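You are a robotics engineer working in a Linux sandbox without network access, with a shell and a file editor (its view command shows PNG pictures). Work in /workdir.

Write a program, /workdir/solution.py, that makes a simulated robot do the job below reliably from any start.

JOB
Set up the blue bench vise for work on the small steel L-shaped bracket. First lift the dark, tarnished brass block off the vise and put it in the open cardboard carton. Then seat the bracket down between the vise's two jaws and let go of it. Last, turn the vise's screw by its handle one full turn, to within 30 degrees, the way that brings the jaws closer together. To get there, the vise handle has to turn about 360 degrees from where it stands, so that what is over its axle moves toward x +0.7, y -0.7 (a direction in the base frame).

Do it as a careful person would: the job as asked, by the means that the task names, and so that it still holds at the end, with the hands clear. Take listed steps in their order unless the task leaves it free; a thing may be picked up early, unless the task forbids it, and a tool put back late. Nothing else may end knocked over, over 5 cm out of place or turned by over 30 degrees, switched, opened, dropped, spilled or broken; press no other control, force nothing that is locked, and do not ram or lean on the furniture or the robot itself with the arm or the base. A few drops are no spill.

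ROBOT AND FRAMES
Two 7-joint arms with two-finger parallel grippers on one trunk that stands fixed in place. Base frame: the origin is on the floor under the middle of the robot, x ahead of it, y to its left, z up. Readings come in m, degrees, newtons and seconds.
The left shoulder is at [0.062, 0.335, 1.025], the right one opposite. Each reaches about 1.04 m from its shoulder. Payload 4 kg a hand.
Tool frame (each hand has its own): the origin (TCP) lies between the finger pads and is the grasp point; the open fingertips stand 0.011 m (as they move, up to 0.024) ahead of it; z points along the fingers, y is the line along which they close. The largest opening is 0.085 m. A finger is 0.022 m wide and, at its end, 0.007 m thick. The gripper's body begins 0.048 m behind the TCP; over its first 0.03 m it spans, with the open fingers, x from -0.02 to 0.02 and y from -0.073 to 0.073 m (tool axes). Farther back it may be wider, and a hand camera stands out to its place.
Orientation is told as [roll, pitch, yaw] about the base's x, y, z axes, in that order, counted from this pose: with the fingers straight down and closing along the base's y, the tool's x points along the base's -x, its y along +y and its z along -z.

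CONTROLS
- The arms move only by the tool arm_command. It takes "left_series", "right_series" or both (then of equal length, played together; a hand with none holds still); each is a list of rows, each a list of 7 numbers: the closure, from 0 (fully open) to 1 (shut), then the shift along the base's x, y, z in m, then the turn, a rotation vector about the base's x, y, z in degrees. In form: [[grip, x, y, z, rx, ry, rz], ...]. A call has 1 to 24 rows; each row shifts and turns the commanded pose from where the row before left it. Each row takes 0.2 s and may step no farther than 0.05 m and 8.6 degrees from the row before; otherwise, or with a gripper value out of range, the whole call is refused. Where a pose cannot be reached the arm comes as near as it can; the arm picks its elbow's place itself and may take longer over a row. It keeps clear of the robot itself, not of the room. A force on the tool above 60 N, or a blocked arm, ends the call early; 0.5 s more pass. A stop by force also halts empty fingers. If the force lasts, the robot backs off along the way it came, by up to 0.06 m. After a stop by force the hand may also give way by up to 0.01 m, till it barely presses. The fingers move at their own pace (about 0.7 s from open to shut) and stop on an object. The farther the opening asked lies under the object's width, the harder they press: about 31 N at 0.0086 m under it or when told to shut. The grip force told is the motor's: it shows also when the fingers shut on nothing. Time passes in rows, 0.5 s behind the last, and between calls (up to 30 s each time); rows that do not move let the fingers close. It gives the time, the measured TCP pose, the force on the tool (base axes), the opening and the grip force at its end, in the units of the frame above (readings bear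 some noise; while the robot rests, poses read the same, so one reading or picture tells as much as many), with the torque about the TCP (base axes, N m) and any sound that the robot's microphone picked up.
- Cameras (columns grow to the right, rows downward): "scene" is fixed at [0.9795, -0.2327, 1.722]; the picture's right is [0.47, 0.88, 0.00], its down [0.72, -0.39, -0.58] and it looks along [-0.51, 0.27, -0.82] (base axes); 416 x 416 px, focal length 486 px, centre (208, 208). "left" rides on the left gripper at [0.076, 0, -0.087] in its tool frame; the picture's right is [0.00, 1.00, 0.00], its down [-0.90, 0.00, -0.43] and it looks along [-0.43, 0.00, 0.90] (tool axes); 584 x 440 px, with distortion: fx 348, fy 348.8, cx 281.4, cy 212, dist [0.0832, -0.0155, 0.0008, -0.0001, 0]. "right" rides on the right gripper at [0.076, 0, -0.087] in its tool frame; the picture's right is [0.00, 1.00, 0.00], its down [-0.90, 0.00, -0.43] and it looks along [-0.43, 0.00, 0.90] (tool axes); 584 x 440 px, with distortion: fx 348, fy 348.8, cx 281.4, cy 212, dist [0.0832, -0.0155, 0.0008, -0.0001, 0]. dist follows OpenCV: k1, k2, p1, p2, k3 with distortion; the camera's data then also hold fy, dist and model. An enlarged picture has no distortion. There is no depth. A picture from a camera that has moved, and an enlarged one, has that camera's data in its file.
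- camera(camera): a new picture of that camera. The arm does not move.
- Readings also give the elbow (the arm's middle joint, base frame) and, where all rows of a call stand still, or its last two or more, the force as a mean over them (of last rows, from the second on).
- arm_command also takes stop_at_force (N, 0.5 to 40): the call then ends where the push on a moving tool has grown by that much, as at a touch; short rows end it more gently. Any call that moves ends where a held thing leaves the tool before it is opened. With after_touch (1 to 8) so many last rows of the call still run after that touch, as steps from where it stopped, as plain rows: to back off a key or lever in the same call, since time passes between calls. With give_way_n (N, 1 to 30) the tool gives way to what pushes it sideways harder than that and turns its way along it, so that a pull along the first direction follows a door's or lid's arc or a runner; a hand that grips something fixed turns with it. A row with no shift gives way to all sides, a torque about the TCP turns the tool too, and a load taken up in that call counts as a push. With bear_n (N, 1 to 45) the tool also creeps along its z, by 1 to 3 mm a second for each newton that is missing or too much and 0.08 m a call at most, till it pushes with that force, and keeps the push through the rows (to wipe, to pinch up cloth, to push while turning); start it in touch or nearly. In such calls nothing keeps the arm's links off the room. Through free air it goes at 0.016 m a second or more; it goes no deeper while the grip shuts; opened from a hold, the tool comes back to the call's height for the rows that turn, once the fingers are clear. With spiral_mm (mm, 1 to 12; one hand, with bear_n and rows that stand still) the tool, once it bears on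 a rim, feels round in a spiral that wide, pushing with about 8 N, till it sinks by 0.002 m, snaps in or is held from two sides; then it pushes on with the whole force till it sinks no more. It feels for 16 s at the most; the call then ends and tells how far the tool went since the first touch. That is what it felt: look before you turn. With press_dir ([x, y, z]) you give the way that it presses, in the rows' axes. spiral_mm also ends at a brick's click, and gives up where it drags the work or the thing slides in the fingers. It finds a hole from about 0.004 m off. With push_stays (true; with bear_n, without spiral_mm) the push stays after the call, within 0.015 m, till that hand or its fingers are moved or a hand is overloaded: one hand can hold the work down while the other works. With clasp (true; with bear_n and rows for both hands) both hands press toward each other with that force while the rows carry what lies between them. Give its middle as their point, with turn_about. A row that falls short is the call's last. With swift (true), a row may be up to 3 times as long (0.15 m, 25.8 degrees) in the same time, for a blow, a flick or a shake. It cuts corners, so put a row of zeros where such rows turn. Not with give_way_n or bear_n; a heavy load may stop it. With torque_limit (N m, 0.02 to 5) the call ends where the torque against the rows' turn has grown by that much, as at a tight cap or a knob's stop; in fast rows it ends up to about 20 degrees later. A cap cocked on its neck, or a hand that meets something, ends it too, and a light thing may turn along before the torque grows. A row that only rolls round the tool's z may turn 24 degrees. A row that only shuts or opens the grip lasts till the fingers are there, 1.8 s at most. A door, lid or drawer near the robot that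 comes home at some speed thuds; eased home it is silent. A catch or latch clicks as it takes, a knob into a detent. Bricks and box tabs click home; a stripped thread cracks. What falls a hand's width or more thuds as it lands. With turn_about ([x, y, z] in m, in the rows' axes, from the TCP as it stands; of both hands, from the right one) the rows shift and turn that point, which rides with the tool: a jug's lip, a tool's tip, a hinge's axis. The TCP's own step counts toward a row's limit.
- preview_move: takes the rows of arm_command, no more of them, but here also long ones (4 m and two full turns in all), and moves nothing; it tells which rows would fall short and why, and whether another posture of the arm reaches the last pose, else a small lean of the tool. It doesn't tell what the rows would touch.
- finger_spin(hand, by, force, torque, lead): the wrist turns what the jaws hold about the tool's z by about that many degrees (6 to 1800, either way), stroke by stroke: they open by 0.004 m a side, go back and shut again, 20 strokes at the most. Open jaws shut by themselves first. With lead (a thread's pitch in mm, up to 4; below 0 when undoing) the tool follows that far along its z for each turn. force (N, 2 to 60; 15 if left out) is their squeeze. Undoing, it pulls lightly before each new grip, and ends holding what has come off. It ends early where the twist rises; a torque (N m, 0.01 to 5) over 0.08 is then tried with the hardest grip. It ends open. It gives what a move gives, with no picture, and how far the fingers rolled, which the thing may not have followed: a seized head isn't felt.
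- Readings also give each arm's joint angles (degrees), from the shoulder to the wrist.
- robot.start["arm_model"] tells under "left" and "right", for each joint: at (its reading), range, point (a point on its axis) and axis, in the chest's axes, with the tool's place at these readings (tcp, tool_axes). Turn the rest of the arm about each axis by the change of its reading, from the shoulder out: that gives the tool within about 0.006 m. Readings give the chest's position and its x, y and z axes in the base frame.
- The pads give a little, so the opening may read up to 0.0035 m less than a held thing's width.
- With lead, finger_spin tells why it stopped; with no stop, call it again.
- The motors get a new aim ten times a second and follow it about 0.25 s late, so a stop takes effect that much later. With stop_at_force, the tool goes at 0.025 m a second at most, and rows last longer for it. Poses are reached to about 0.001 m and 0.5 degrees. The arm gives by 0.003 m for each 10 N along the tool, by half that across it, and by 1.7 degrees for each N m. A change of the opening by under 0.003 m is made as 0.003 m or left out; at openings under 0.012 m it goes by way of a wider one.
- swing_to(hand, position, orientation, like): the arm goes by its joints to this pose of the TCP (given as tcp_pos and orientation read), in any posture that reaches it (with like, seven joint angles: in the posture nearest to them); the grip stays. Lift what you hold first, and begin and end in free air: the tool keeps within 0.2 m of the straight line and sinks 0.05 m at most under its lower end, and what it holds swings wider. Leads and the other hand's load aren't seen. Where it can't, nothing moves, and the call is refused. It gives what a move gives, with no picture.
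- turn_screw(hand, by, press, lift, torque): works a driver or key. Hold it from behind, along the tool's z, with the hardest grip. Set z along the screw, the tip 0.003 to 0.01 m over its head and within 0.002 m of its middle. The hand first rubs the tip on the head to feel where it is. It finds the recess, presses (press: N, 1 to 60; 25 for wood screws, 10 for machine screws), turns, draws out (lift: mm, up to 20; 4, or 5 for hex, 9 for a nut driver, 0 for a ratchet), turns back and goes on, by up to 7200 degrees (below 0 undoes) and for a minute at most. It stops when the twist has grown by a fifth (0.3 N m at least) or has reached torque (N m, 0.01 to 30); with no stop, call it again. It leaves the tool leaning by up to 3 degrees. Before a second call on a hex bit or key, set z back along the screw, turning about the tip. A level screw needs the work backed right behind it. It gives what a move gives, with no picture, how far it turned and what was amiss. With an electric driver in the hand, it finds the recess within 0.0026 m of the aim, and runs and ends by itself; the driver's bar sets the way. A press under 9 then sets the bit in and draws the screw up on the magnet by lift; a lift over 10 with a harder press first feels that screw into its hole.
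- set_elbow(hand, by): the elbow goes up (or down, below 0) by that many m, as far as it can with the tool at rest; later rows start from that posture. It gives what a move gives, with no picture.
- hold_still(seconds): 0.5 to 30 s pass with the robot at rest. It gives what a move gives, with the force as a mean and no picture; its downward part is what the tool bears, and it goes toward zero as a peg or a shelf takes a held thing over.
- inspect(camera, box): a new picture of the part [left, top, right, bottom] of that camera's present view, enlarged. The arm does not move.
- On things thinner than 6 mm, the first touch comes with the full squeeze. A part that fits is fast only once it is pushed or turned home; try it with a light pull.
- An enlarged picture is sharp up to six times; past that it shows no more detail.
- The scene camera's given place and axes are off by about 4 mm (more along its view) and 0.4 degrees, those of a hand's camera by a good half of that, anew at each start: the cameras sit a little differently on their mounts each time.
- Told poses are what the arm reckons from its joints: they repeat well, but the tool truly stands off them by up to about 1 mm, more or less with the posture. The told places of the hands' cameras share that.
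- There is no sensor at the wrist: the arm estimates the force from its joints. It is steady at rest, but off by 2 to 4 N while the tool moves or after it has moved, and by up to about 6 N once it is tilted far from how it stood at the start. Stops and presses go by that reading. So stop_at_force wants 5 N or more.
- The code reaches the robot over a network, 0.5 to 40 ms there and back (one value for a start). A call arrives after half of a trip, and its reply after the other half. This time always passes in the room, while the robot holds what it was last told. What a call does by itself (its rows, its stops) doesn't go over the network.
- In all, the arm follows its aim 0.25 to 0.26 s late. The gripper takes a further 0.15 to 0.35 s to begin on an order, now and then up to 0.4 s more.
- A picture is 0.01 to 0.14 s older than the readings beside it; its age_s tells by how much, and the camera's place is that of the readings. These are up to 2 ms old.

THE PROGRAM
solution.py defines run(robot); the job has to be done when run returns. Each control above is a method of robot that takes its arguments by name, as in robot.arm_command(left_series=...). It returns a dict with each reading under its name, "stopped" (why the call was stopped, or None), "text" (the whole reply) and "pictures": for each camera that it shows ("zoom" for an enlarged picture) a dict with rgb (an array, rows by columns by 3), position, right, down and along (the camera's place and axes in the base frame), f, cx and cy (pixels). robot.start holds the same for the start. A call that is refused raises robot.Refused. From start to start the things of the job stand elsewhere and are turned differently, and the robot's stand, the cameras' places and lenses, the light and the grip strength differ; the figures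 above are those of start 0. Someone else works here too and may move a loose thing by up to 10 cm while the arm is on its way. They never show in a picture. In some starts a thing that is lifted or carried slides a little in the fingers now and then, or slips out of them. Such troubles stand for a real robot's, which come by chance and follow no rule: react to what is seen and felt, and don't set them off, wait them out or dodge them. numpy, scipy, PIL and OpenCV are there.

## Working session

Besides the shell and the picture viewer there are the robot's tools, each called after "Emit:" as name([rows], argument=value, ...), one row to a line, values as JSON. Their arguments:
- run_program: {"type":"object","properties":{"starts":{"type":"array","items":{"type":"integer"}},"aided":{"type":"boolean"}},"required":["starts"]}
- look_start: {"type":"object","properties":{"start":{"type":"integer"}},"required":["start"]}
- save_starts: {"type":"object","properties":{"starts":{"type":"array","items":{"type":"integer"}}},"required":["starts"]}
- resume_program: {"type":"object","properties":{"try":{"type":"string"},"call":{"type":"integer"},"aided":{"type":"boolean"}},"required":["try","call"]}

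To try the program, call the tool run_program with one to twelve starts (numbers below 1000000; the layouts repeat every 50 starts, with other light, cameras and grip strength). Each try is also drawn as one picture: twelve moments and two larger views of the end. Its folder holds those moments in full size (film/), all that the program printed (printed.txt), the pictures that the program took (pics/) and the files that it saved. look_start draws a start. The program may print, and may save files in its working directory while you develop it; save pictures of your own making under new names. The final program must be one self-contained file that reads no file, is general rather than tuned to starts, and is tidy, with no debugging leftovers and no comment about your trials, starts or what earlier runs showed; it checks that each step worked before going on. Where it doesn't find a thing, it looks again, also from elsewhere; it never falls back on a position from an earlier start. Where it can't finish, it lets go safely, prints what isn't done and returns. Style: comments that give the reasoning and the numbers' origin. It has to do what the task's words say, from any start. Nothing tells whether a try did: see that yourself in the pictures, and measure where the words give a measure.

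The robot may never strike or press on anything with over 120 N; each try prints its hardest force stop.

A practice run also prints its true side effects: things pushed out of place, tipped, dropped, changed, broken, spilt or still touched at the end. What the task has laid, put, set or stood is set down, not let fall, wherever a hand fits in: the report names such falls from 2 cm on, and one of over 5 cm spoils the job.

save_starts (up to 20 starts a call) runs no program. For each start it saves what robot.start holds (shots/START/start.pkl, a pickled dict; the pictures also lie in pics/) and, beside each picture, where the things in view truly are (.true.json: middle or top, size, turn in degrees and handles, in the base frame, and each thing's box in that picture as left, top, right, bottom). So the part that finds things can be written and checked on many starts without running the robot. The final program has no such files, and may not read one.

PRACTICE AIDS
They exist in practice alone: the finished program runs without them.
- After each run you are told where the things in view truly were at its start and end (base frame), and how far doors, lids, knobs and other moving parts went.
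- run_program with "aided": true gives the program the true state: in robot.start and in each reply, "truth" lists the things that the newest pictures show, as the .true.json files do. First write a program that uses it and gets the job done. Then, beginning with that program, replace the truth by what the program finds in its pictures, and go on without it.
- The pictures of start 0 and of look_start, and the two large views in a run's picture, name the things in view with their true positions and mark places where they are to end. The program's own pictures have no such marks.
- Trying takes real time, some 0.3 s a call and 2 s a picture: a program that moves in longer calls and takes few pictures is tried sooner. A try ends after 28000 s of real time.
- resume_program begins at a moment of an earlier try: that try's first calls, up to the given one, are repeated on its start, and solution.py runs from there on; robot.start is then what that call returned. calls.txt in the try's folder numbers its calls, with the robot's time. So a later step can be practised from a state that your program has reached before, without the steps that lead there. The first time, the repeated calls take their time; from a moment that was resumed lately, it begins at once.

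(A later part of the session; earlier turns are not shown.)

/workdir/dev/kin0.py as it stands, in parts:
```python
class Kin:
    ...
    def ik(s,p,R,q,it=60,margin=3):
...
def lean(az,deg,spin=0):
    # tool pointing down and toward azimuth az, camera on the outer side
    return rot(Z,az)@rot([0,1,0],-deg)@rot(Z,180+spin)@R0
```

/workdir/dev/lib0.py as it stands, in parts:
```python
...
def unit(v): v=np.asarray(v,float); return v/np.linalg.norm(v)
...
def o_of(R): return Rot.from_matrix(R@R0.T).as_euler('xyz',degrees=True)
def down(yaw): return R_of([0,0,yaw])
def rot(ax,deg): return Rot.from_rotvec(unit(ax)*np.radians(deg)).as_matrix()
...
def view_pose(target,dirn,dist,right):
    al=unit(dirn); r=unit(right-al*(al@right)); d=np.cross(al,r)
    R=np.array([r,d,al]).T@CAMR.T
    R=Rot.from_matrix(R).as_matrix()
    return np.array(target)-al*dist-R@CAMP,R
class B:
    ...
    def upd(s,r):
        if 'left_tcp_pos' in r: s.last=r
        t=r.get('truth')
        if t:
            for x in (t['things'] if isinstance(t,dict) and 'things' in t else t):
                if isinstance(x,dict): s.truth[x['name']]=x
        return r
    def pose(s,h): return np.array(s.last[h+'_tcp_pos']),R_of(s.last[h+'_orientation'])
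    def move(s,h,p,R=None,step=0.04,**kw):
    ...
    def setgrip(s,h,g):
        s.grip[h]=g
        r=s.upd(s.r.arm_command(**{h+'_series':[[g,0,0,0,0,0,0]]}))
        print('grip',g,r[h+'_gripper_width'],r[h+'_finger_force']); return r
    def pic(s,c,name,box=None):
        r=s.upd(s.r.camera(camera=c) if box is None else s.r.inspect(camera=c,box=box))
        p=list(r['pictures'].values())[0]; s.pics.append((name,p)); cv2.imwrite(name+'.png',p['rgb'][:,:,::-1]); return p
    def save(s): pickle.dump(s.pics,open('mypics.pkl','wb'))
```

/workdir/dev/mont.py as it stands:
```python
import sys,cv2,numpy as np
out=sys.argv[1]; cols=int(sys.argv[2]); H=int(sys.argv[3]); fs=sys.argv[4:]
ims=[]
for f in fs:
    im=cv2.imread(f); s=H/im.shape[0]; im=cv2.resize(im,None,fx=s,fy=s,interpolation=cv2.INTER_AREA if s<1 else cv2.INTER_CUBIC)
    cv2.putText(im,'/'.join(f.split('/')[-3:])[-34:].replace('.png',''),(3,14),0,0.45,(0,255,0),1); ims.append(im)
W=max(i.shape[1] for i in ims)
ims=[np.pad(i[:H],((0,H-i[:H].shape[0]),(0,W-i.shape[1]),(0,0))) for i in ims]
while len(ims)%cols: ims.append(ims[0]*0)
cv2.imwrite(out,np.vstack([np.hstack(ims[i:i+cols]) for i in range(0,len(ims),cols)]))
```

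```bash
cd /workdir; cat >> dev/kin0.py <<'E'
def best_q(k,p,R,near=None,n=60):
    rng=np.random.default_rng(0)
    q=rng.uniform(k.lim[:,0],k.lim[:,1],(n,7)); q[:,1]=np.abs(q[:,1])*0.6; q[:,2]*=0.4; q[:,4]*=0.4
    q,e,P=k.ik(np.array(p),R,q)
    ok=e<0.001
    if not ok.any(): return None
    cost=-P[:,3,2]*3+0.3*np.abs(q[:,2])+0.3*np.abs(q[:,4])+0.05*np.abs(q[:,6])+10*(q[:,1]<-0.3)
    cost[~ok]=1e9
    return q[np.argmin(cost)]
def swing(b,h,p,R):
    k=Kin(b.r.start if 'arm_model' in b.r.start else START,h); q=best_q(k,p,R)
    if q is None: print('no ik',h,p); return False
    try: r=b.upd(b.r.swing_to(hand=h,position=[float(x) for x in p],orientation=[float(x) for x in o_of(R)],like=[float(x) for x in np.degrees(q)]))
    except b.r.Refused as e: print('refused',e); return False
    p1,R1=b.pose(h)
    print('swing',h,np.round(p,3),'err',np.round(p1-p,4),np.round(Rot.from_matrix(R1@R.T).as_rotvec(degrees=True),1),np.round(np.degrees(q)),r[h+'_joint angles'],r['stopped'],'t',r['time'])
    return True
E
cat dev/lib0.py dev/kin0.py > solution.py; cat >> solution.py <<'E'
def run(robot):
    b=B(robot)
    o=np.array([0.665,-0.47,0.961]); a=unit([1,0,0]); u=unit([0,-1,0])
    h='right'
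    def zoom(h,name,c=(281,212),w=110):
        b.pic(h,name); b.pic(h,name+'_z',[c[0]-w,c[1]-int(w*.753),c[0]+w,c[1]+int(w*.753)])
    swing(b,h,[0.45,-0.45,1.2],lean(0,25))
    p,R=view_pose(o,[0,0,-1],0.30,u); swing(b,h,p,R); zoom(h,'v_top',w=170)
    p,R=view_pose(o,unit(a*0.7-Z),0.30,u); swing(b,h,p,R); zoom(h,'v_front',w=170)
    p,R=view_pose(o,unit(a*0.5+u*0.6-Z),0.30,u-a); swing(b,h,p,R); zoom(h,'v_diag',w=170)
    p,R=view_pose(o,unit(u-Z*0.7),0.33,-a); swing(b,h,p,R); zoom(h,'v_side',w=170)
    swing(b,h,[0.5,-0.3,1.2],lean(0,25))
    # the hands look at each other
    Rr=lean(0,45); swing(b,h,[0.55,-0.15,1.2],Rr)
    for name,R in (('gx',Rr@rot(Z,90)),('gy',Rr)):
        b.move(h,[0.55,-0.15,1.2],R)
        tgt=np.array([0.55,-0.15,1.2])-R[:,2]*0.07
        p,RL=view_pose(tgt,[0,-1,0],0.36,np.array([-1.,0,0])); 
        if name=='gx': swing(b,'left',p,RL)
        for g in (0,0.67,1):
            b.setgrip(h,g); b.pic('left',f'{name}_{g}'); b.pic('left',f'{name}_{g}_z',[181,137,381,287]); b.pic(h,f'own_{name}_{g}')
            print(name,g,b.pose(h), b.last['right_gripper_width'])
    print(robot.preview_move(right_series=[[0,0.1,0,0,0,0,0],[0,0.4,0,0,0,0,0]]))
    print(robot.preview_move(right_series=[[0,0.1,0,0,0,0,0]]))
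    b.save()
E
```

```text
(no output)
```

Emit:
run_program(starts=[14], aided=true)

```text
start 14: the program ran to its end; ended at 42 s after 44 calls; force stops 0; side effects: none; picture: runs/004_start14/film.png
truly, at the start (base frame, m): tarnished brass manifold middle [0.665, -0.47, 1.014], turned 0.0 degrees; empty pump carton middle [0.708, -0.28, 0.925], turned -62.0 degrees; corner brace middle [0.755, -0.557, 0.902], turned 170.0 degrees; vise jaws top [0.665, -0.47, 0.961], turned -90.0 degrees; vise handle middle [0.569, -0.486, 0.923], turned to 0.0 degrees (shut 0.0, open 2880.0); vise jaw middle [0.631, -0.47, 0.963], slid to 0.0 (shut 0.0, open 0.04)
truly, at the end (base frame, m): tarnished brass manifold middle [0.665, -0.47, 1.014], turned 0.0 degrees; empty pump carton middle [0.708, -0.28, 0.925], turned -62.0 degrees; corner brace middle [0.755, -0.557, 0.902], turned 170.0 degrees; vise jaws top [0.665, -0.47, 0.961], turned -90.0 degrees; vise handle middle [0.569, -0.486, 0.923], turned to 0.0 degrees (shut 0.0, open 2880.0); vise jaw middle [0.631, -0.47, 0.963], slid to 0.0 (shut 0.0, open 0.04); pipe wrench middle [0.885, -0.13, 0.905], turned -90.0 degrees
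truly, parts that move: vise handle turns from 0 (shut) to 2880 (open) degrees: 0 at the start, 0 to 0 on the way, 0 at the end; vise jaw slides from 0 (shut) to 40 (open) mm: 0 at the start, 0 to 0 on the way, 0 at the end
176 m and 0.0 degrees; no clear posture reaches the last pose from here)', 'right hand would fall short': 'row 2 (row 2: joint 4 at its end (1 is at the shoulder); short by 0.176 m and 0.0 degrees; no clear posture reaches the last pose from here)', 'truth': [{'name': 'tarnished brass manifold', 'centre': [0.665, -0.47, 1.014], 'size': [0.07, 0.028, 0.028], 'yaw': 0.0, 'tilt': 0, 'foot_top_z': [1.0, 1.028]}, {'name': 'empty pump carton', 'centre': [0.708, -0.28, 0.925], 'size': [0.125, 0.085, 0.07], 'yaw': -62.0, 'tilt': 0, 'foot_top_z': [0.89, 0.96]}, {'name': 'corner brace', 'centre': [0.755, -0.557, 0.902], 'size': [0.014, 0.025, 0.025], 'yaw': 170.0, 'tilt': 0, 'foot_top_z': [0.89, 0.915]}, {'name': 'vise jaws', 'top': [0.665, -0.47, 0.961], 'size': [0.06, 0.036], 'yaw': -90.0}, {'name': 'vise handle', 'centre': [0.569, -0.486, 0.923], 'handles': [[0.54, -0.525, 0.923]], 'moves': 'turns', 'axis': [1.0, 0.0, 0.0], 'pivot': [0.585, -0.47, 0.923], 'now': 0.0, 'shut_open': [0.0, 2880.0]}, {'name': 'vise jaw', 'centre': [0.631, -0.47, 0.963], 'moves': 'slides', 'axis': [1.0, 0.0, 0.0], 'now': 0.0, 'shut_open': [0.0, 0.04]}, {'name': 'pipe wrench', 'centre': [0.885, -0.13, 0.905], 'size': [0.338, 0.079, 0.03], 'yaw': -90.0, 'tilt': 0, 'foot_top_z': [0.89, 0.92], 'handles': [[0.883, -0.07, 0.905]]}], 'pictures': {}}
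{'stopped': None, 'text': 'every row is in reach', 'every row is in reach': '', 'truth': [{'name': 'tarnished brass manifold', 'centre': [0.665, -0.47, 1.014], 'size': [0.07, 0.028, 0.028], 'yaw': 0.0, 'tilt': 0, 'foot_top_z': [1.0, 1.028]}, {'name': 'empty pump carton', 'centre': [0.708, -0.28, 0.925], 'size': [0.125, 0.085, 0.07], 'yaw': -62.0, 'tilt': 0, 'foot_top_z': [0.89, 0.96]}, {'name': 'corner brace', 'centre': [0.755, -0.557, 0.902], 'size': [0.014, 0.025, 0.025], 'yaw': 170.0, 'tilt': 0, 'foot_top_z': [0.89, 0.915]}, {'name': 'vise jaws', 'top': [0.665, -0.47, 0.961], 'size': [0.06, 0.036], 'yaw': -90.0}, {'name': 'vise handle', 'centre': [0.569, -0.486, 0.923], 'handles': [[0.54, -0.525, 0.923]], 'moves': 'turns', 'axis': [1.0, 0.0, 0.0], 'pivot': [0.585, -0.47, 0.923], 'now': 0.0, 'shut_open': [0.0, 2880.0]}, {'name': 'vise jaw', 'centre': [0.631, -0.47, 0.963], 'moves': 'slides', 'axis': [1.0, 0.0, 0.0], 'now': 0.0, 'shut_open': [0.0, 0.04]}, {'name': 'pipe wrench', 'centre': [0.885, -0.13, 0.905], 'size': [0.338, 0.079, 0.03], 'yaw': -90.0, 'tilt': 0, 'foot_top_z': [0.89, 0.92], 'handles': [[0.883, -0.07, 0.905]]}], 'pictures': {}}
```

```bash
cd /workdir; grep -E "^(swing|move|grip|no ik|refused)" runs/004_start14/printed.txt | cut -c1-250; cd runs/004_start14; python3 ../../dev/mont.py ../../dev/m.png 2 640 v_top_z.png v_front_z.png v_diag_z.png v_side_z.png;  python3 ../../dev/mont.py ../../dev/m1.png 3 440 gx_0_z.png gx_0.67_z.png gx_1_z.png gy_0_z.png gy_1.png gx_1.png own_gx_0.png own_gx_0.67.png own_gx_1.png
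```

```text
swing right [ 0.45 -0.45  1.2 ] err [ 0.0004 -0.0005  0.0004] [ 0.3 -0.  -0.2] [-36.  -3. -10.  87. -12.  74.  27.] [-33.1, -3.4, -7.1, 86.8, -11.7, 74.2, 26.7] None t 9.6
swing right [ 0.634 -0.47   1.15 ] err [0.0003 0.0002 0.0004] [ 0.1  0.1 -0.1] [-19.  21.  -2.  67.  -7.  68.  19.] [-19.0, 20.8, -2.0, 67.1, -7.2, 67.9, 18.5] None t 11.6
swing right [ 0.531 -0.47   1.098] err [-0.0004  0.      0.0001] [-0.  -0.1 -0.1] [-31.  -0.   4. 129.  84. -30. -64.] [-24.9, -0.5, 9.9, 128.9, 83.0, -29.9, -63.1] None t 17.6
refused it found no way there; nothing moved
refused it found no way there; nothing moved
swing right [ 0.5 -0.3  1.2] err [0.0005 0.0001 0.    ] [ 0.1 -0.  -0.1] [ 0. -0. -5. 84.  2. 71. -5.] [2.2, -0.1, -3.0, 83.8, 2.3, 71.4, -5.6] None t 23.8
swing right [ 0.55 -0.15  1.2 ] err [0.     0.0006 0.    ] [ 0.1 -0.1 -0.1] [ 32.   2.  -2.  93.  31.  50. -46.] [17.8, 2.2, -16.3, 92.8, 31.9, 49.9, -47.1] None t 26.6
move right [ 0.55 -0.15  1.2 ] err [-0.0003  0.0002 -0.0002] [-0.2 -0.1  0.1] [20.3, 2.1, -13.6, 92.9, 31.7, 49.8, -136.6] [-0.5, -0.1, 0.6] t 29.6
refused it found no way there; nothing moved
grip 0 0.085 0.2
grip 0.67 0.0281 0.0
grip 1 0.0 23.4
move right [ 0.55 -0.15  1.2 ] err [-0.0005  0.0005  0.0002] [-0.1  0.1 -0.2] [18.0, 2.4, -16.3, 92.4, 32.1, 50.6, -47.2] [-1.6, -0.2, 1.0] t 36.8
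grip 0 0.0846 0.0
grip 0.67 0.0277 0.1
grip 1 0.0 23.4
```

View /workdir/dev/m.png

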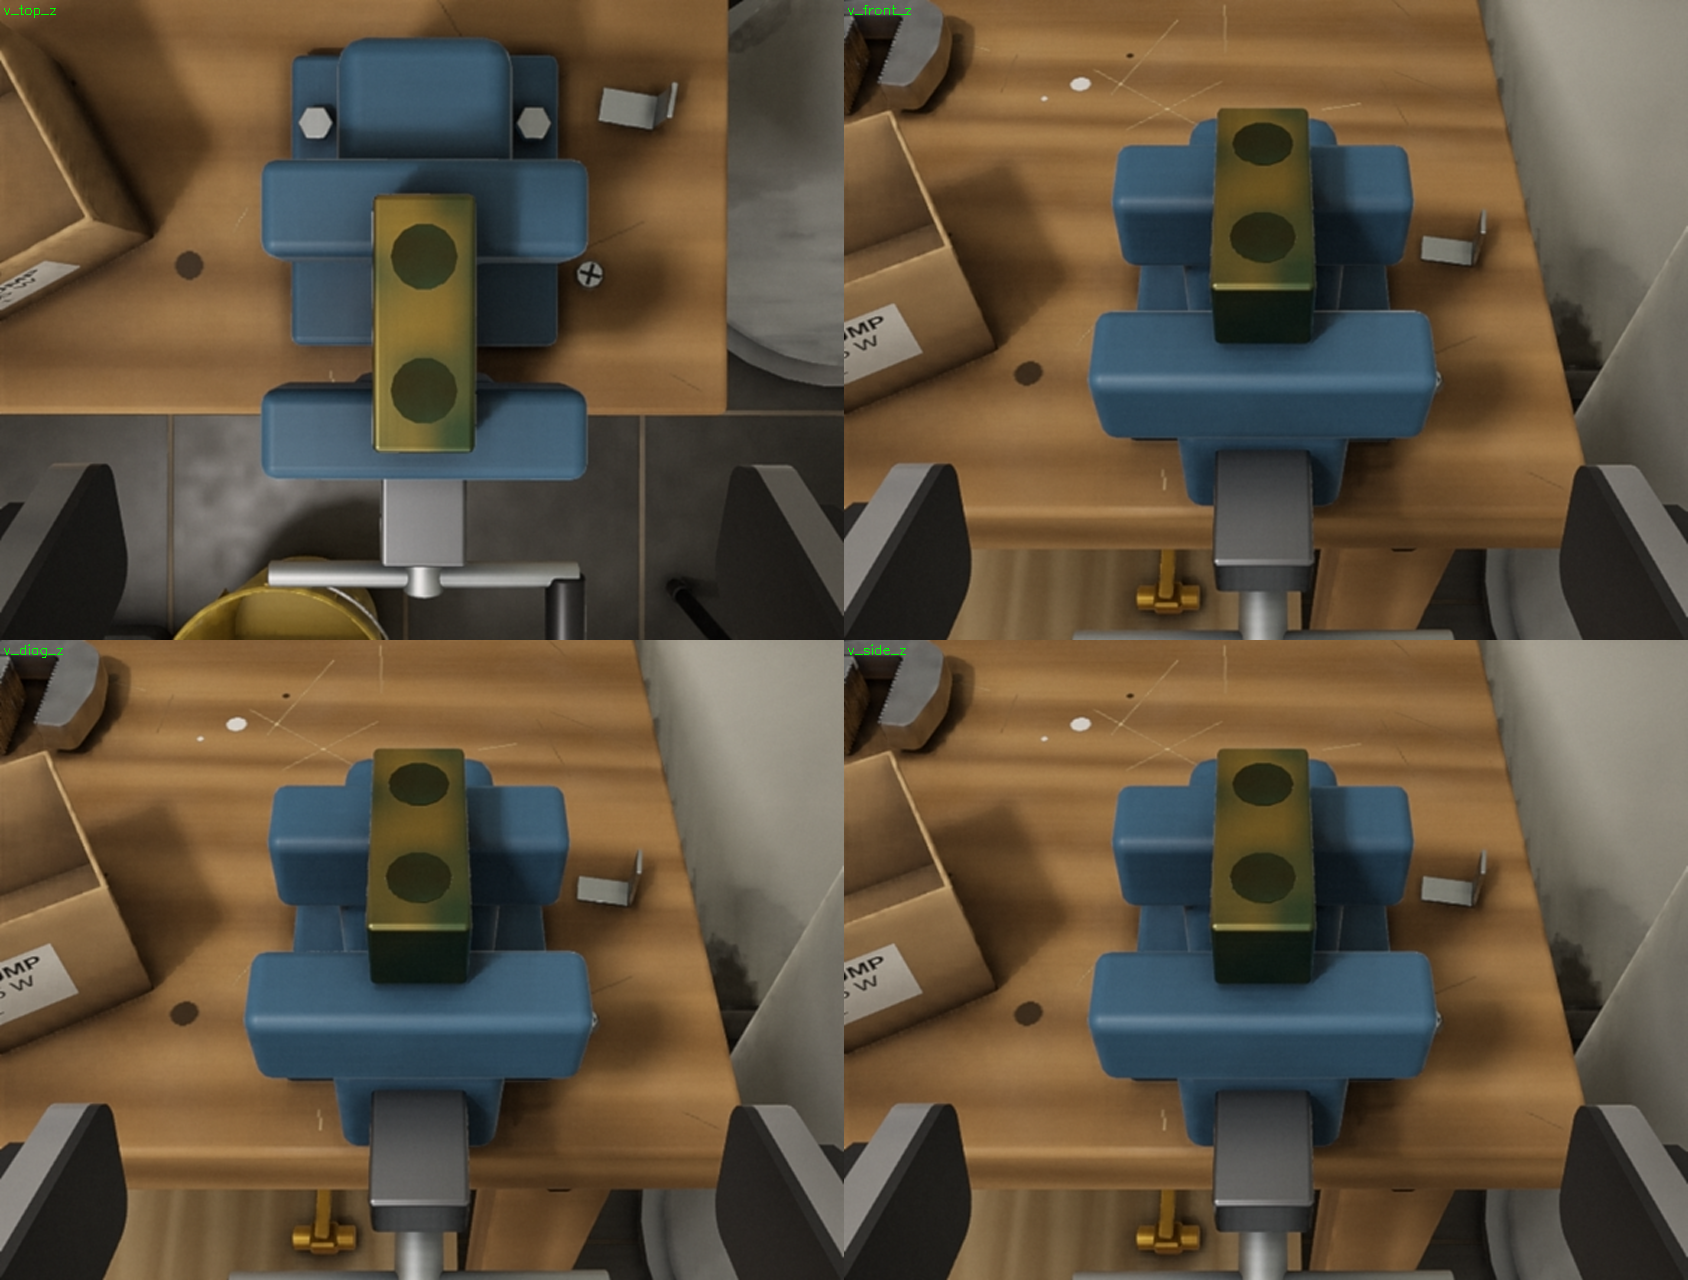

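View /workdir/dev/m1.png

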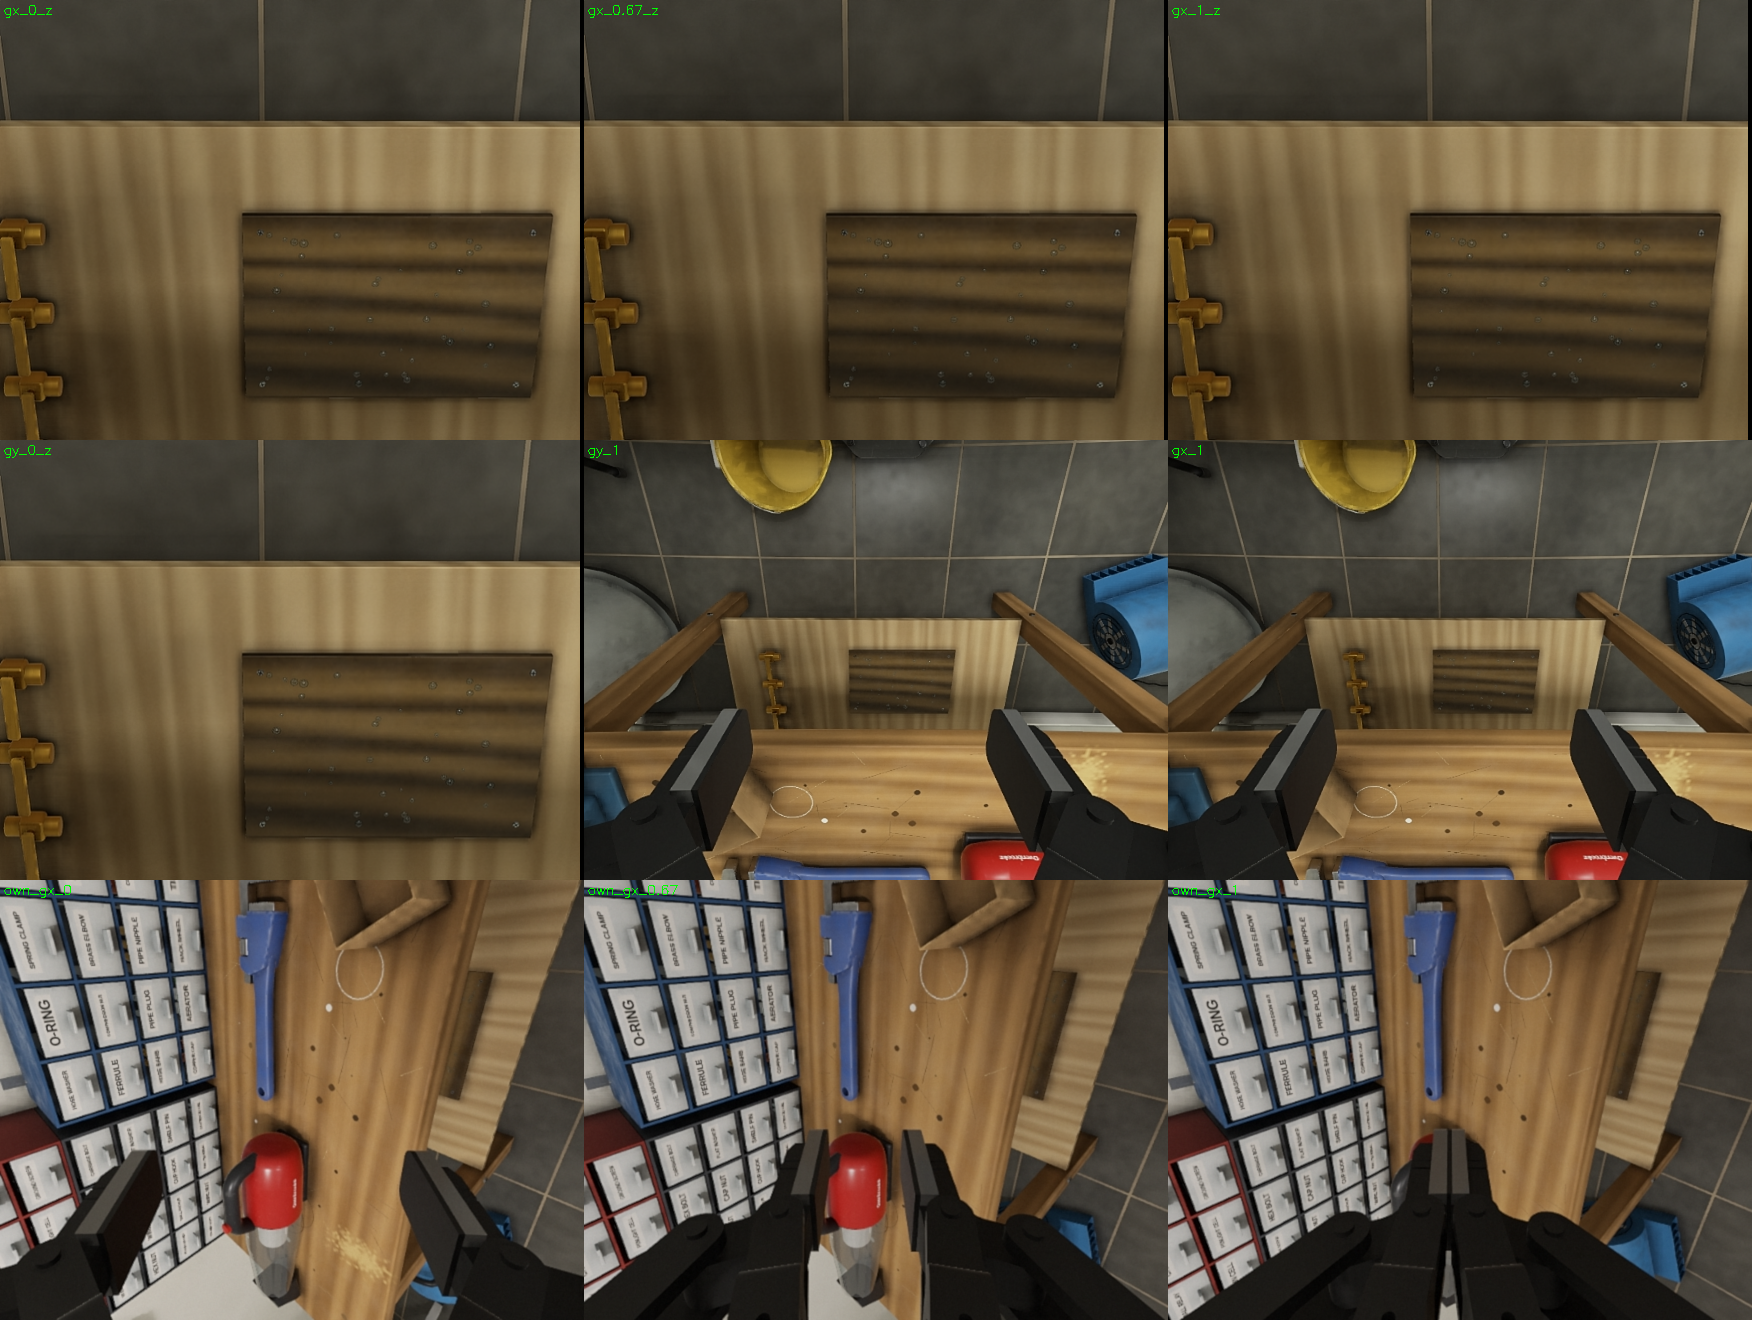

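```bash
cd /workdir; cat dev/lib0.py dev/kin0.py > solution.py; cat >> solution.py <<'E'
def run(robot):
    b=B(robot)
    o=np.array([0.665,-0.47,0.961]); a=unit([1,0,0]); u=unit([0,-1,0])
    h='right'
    def zoom(h,name,c=(281,212),w=110):
        b.pic(h,name); b.pic(h,name+'_z',[c[0]-w,c[1]-int(w*.753),c[0]+w,c[1]+int(w*.753)])
    b.move(h,[0.35,-0.45,1.19],down(-90)); b.move(h,[0.4,-0.45,1.19],down(-175)); b.move(h,[0.45,-0.45,1.2],lean(0,25))
    # look at the right gripper with the left camera
    cam=robot.start['pictures']['left']; tgt=cam['position']+cam['along']*0.30-cam['down']*0.04
    zt=np.array([0,1.,0]); xt=-unit(cam['along']*[1,0,1]); R=np.array([xt,np.cross(zt,xt),zt]).T
    b.move(h,tgt+[0,-0.2,0],R)
    b.move(h,tgt+[0,0.06,0],R)
    for name,RR in (('gx',R@rot(Z,180)),('gy',R@rot(Z,90))):
        if name=='gx': b.move(h,tgt+[0,0.06,0],R@rot(Z,90))
        b.move(h,tgt+[0,0.06,0],RR)
        for g in (0,0.67,1):
            b.setgrip(h,g); b.pic('left',f'{name}_{g}'); b.pic('left',f'{name}_{g}_z',[141,60,421,270])
            b.pics.append((f'pose_{name}_{g}',b.pose(h)))
    b.setgrip(h,0)
    b.move(h,tgt+[0,-0.2,0],R)
    b.move(h,[0.45,-0.45,1.2],lean(0,25))
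    # block
    c=np.array([0.665,-0.47,1.014]); R=lean(0,0)
    b.setgrip(h,0.4)
    b.move(h,c+[0,0,0.09],R); b.move(h,c+[0,0,0.015],R); b.setgrip(h,1); b.move(h,c+[0,0,0.05],R)
    print(robot.hold_still(seconds=1)['text']); b.pic(h,'hold')
    b.move(h,c+[0,0,0.02],R); b.move(h,c+[0,0,0.01],R,stop_at_force=6); b.setgrip(h,0.4); b.move(h,c+[0,0,0.09],R);b.setgrip(h,0)
    p,R=view_pose(o,unit(a*0.2+u*0.6-Z),0.30,u-a*3); b.move(h,p,R); zoom(h,'v_diag',w=170)
    p,R=view_pose(o-a*0.04,unit(u-Z*0.6),0.33,-a); b.move(h,p,R); zoom(h,'v_side',w=170)
    b.move(h,[0.5,-0.45,1.15],lean(0,25))
    b.move(h,[0.56,-0.47,1.08],lean(0,25)); zoom(h,'v_crank',w=170)
    # crank
    R=lean(0,50); k=np.array([0.54,-0.525,0.923]); b.setgrip(h,0.5)
    b.move(h,k-R[:,2]*0.08,R); b.pic(h,'c0'); b.move(h,k-R[:,2]*0.012,R); b.pic(h,'c1'); b.setgrip(h,1); b.pic(h,'c2')
    for j in range(8):
        th=np.radians(np.linspace(j*45,j*45+45,6)); P=0.055*(np.outer(np.cos(th),u)-np.outer(np.sin(th),Z))+np.outer(th/2/np.pi*0.005,a)
        r=b.upd(robot.arm_command(right_series=[[1,*map(float,d),0,0,0] for d in np.diff(P,axis=0)]))
        print(j,r['stopped'],r['right_tcp_pos'],r['right_wrist_force'],r['right_torque'],r['right_gripper_width'],b.truth['vise handle']['now'],b.truth['vise handle']['handles'],r['right_joint angles'])
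        if j%2: b.pic(h,f'cr{j}')
    b.setgrip(h,0.5); b.move(h,k-R[:,2]*0.08,R); b.pic(h,'c3')
    b.save()
E
```

```text
(no output)
```

Emit:
run_program(starts=[14], aided=true)

```text
start 14: the program ran to its end; ended at 52 s after 73 calls; force stops 0; side effects: none; picture: runs/005_start14/film.png
truly, at the start (base frame, m): tarnished brass manifold middle [0.665, -0.47, 1.014], turned 0.0 degrees; empty pump carton middle [0.708, -0.28, 0.925], turned -62.0 degrees; corner brace middle [0.755, -0.557, 0.902], turned 170.0 degrees; vise jaws top [0.665, -0.47, 0.961], turned -90.0 degrees; vise handle middle [0.569, -0.486, 0.923], turned to 0.0 degrees (shut 0.0, open 2880.0); vise jaw middle [0.631, -0.47, 0.963], slid to 0.0 (shut 0.0, open 0.04)
truly, at the end (base frame, m): tarnished brass manifold middle [0.665, -0.47, 1.014], turned 0.0 degrees; empty pump carton middle [0.708, -0.28, 0.925], turned -62.0 degrees; corner brace middle [0.755, -0.557, 0.902], turned 170.0 degrees; vise jaws top [0.665, -0.47, 0.961], turned -90.0 degrees; vise handle middle [0.569, -0.486, 0.923], turned to 0.0 degrees (shut 0.0, open 2880.0); vise jaw middle [0.631, -0.47, 0.963], slid to 0.0 (shut 0.0, open 0.04)
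truly, parts that move: vise handle turns from 0 (shut) to 2880 (open) degrees: 0 at the start, 0 to 0 on the way, 0 at the end; vise jaw slides from 0 (shut) to 40 (open) mm: 0 at the start, 0 to 0 on the way, 0 at the end
[-147.8, -39.9, -57.0, 84.9, -38.3, 117.5, -175.3] [-0.2, -0.5, 2.7] t 30.7
grip 0 0.085 0.0
move right [ 0.6247 -0.3492  1.1039] err [-0.2789 -0.0934  0.0578] [-25.4  77.  155.3] [-147.9, -40.2, -57.0, 84.9, -38.5, 117.5, -175.6] [-1.7, -0.2, 3.0] t 32.8
move right [ 0.625  -0.2663  1.0468] err [-0.2353 -0.1492  0.0963] [  14.1  -93.2 -107.8] [-147.7, -41.9, -79.1, 71.9, -28.0, 117.6, -175.2] [0.2, -0.4, 2.0] t 34.2
move right [ 0.5  -0.45  1.15] err [-0.1106  0.0336 -0.0078] [-11.3  25.6 125.4] [-147.6, -41.8, -78.7, 72.5, -28.4, 117.2, -175.4] [-0.7, -0.1, 2.3] t 35.1
move right [ 0.56 -0.47  1.08] err [-0.1708  0.0526  0.0608] [-11.1  25.6 124.7] [-148.0, -42.0, -78.6, 72.7, -28.6, 117.3, -175.8] [-0.4, -0.2, 2.8] t 35.8
grip 0.5 0.0425 0.0
move right [ 0.4787 -0.525   0.9744] err [-0.0889  0.1062  0.1634] [-38.7  39.4 120.9] [-148.2, -43.0, -77.1, 73.3, -29.9, 117.4, -175.3] [-1.3, -0.3, 2.1] t 38.2
move right [ 0.5308 -0.525   0.9307] err [-0.1404  0.1047  0.2038] [-38.8  38.9 119.3] [-148.6, -43.0, -76.8, 74.1, -30.7, 117.0, -176.0] [-1.4, -0.1, 1.0] t 38.9
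grip 1 0.0 20.7
0 None [0.3902, -0.4198, 1.1264] [0.1, 0.1, 1.8] [-0.05, -0.04, 0.26] 0.0 0.0 [[0.54, -0.525, 0.923]] [-148.0, -43.6, -76.6, 75.7, -31.0, 115.9, -175.7]
1 None [0.3902, -0.4199, 1.1265] [0.0, 0.0, 1.9] [-0.02, -0.06, 0.25] 0.0 0.0 [[0.54, -0.525, 0.923]] [-148.0, -43.5, -76.6, 75.7, -31.0, 115.9, -175.7]
2 None [0.3902, -0.4199, 1.1265] [0.0, -0.2, 2.1] [-0.02, -0.06, 0.24] 0.0 0.0 [[0.54, -0.525, 0.923]] [-148.0, -43.5, -76.6, 75.7, -31.0, 115.9, -175.7]
3 None [0.3901, -0.4185, 1.1276] [-0.2, -0.2, 2.2] [0.04, -0.05, 0.14] 0.0 0.0 [[0.54, -0.525, 0.923]] [-147.9, -43.5, -76.5, 75.5, -31.0, 116.0, -175.8]
4 None [0.3902, -0.4198, 1.1364] [0.1, -0.4, -0.1] [0.1, 0.13, -0.16] 0.0 0.0 [[0.54, -0.525, 0.923]] [-148.5, -43.0, -76.5, 73.9, -30.8, 117.3, -175.9]
5 None [0.3903, -0.4592, 1.1531] [-1.0, -0.3, 1.0] [0.0, 0.05, -0.1] 0.0 0.0 [[0.54, -0.525, 0.923]] [-155.9, -40.4, -81.2, 68.9, -28.9, 117.7, -174.5]
6 None [0.3908, -0.4974, 1.1363] [0.2, -0.7, 1.4] [0.2, 0.09, 0.2] 0.0 0.0 [[0.54, -0.525, 0.923]] [-161.8, -41.1, -84.5, 69.4, -29.1, 114.4, -171.5]
7 None [0.3912, -0.5135, 1.0975] [0.1, -1.1, 1.9] [0.16, -0.12, 0.21] 0.0 0.0 [[0.54, -0.525, 0.923]] [-162.7, -43.7, -85.1, 75.0, -30.7, 108.8, -169.0]
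grip 0.5 0.0433 0.1
move right [ 0.4787 -0.525   0.9744] err [-0.0746  0.0088  0.101 ] [-32.6  32.   99.4] [-171.2, -50.3, -76.8, 78.1, -46.7, 117.7, -175.4] [0.1, 0.1, 0.4] t 52.4
```

```bash
cd /workdir; grep -E "^(swing|move|grip|no ik|refused)" runs/005_start14/printed.txt | cut -c1-250 | head -24; cd runs/005_start14;  python3 ../../dev/mont.py ../../dev/m1.png 3 440 gx_0_z.png gx_0.67_z.png gx_1_z.png gy_0_z.png gy_1.png gx_1.png
```

```text
move right [ 0.35 -0.45  1.19] err [-0.0099 -0.0005 -0.0006] [-0.2  0.1 17.9] [-146.0, -37.3, -57.3, 79.7, -35.1, 117.5, -175.3] [-1.0, -0.2, 0.4] t 3.3
move right [ 0.4  -0.45  1.19] err [-0.0601 -0.0008 -0.0018] [-2.000e-01  1.000e-01  1.025e+02] [-146.0, -37.4, -57.3, 79.9, -35.2, 117.4, -175.6] [-0.4, -0.6, 1.0] t 4.1
move right [ 0.45 -0.45  1.2 ] err [-0.1098 -0.0016 -0.0121] [-23.8  17.1 105.1] [-146.1, -37.4, -57.2, 80.1, -35.4, 117.2, -175.7] [0.5, -0.5, 1.2] t 4.8
move right [ 0.3871 -0.2655  0.9893] err [-0.0469 -0.1836  0.1944] [-88.7   6.2  -6.5] [-146.5, -37.2, -58.0, 80.7, -35.5, 117.5, -175.5] [0.1, -2.1, 0.9] t 5.5
move right [ 0.3871 -0.0055  0.9893] err [-0.0468 -0.4396  0.1913] [-88.2   5.7  -6.8] [-145.8, -37.3, -57.5, 81.8, -35.9, 117.3, -175.5] [0.2, -2.1, 0.4] t 6.2
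move right [ 0.3871 -0.0055  0.9893] err [-0.048  -0.4385  0.1904] [-72.2 -64.7  61.8] [-145.4, -37.4, -57.3, 82.1, -35.8, 117.2, -175.4] [0.2, -1.1, 0.7] t 7.0
move right [ 0.3871 -0.0055  0.9893] err [-0.048  -0.4376  0.1889] [  -8.9 -125.   121.3] [-145.5, -37.7, -57.5, 82.2, -35.6, 117.2, -175.4] [1.2, -1.5, 0.5] t 7.7
grip 0 0.085 0.0
grip 0.67 0.0281 0.0
grip 1 0.0 23.7
move right [ 0.3871 -0.0055  0.9893] err [-0.0479 -0.4375  0.1879] [-71.8 -64.2  62. ] [-145.4, -37.7, -57.5, 82.4, -35.6, 117.1, -175.3] [0.9, -1.2, 0.4] t 12.5
grip 0 0.0846 0.0
grip 0.67 0.0277 0.1
grip 1 0.0 23.0
grip 0 0.085 0.2
move right [ 0.3871 -0.2655  0.9893] err [-0.0475 -0.1738  0.1826] [-86.2   6.2  -6.3] [-146.3, -37.4, -58.8, 83.1, -35.9, 117.6, -175.2] [0.5, -0.3, 0.8] t 19.7
move right [ 0.45 -0.45  1.2 ] err [-0.1104  0.0102 -0.0288] [-21.4  13.4 105.3] [-146.2, -37.4, -58.5, 83.4, -36.2, 117.4, -175.3] [-0.1, 1.5, 2.0] t 20.4
grip 0.4 0.0511 0.0
move right [ 0.665 -0.47   1.104] err [-0.3255  0.03    0.0662] [  1.9  -3.9 106.6] [-146.3, -37.6, -58.4, 83.7, -36.3, 117.4, -175.6] [0.3, 0.9, 0.8] t 22.4
move right [ 0.665 -0.47   1.029] err [-0.324   0.029   0.1394] [  1.8  -4.  106.1] [-146.6, -37.9, -58.6, 83.8, -36.6, 117.2, -175.9] [-1.0, 0.6, 2.7] t 23.2
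grip 1 0.0 23.4
move right [ 0.665 -0.47   1.064] err [-0.3224  0.0284  0.1033] [  1.5  -3.4 105.6] [-147.1, -38.9, -57.7, 83.9, -37.2, 117.6, -175.4] [-0.7, -1.3, 2.1] t 25.6
move right [ 0.665 -0.47   1.034] err [-0.3218  0.028   0.132 ] [  1.6  -3.5 105.6] [-147.1, -39.0, -57.8, 84.1, -37.3, 117.4, -175.4] [-0.2, -1.1, 2.9] t 27.9
move right [ 0.665 -0.47   1.024] err [-0.3209  0.0272  0.1398] [  1.   -3.8 105.1] [-147.1, -39.1, -57.5, 84.7, -37.8, 117.0, -175.6] [0.1, 0.1, 2.4] t 28.7
```

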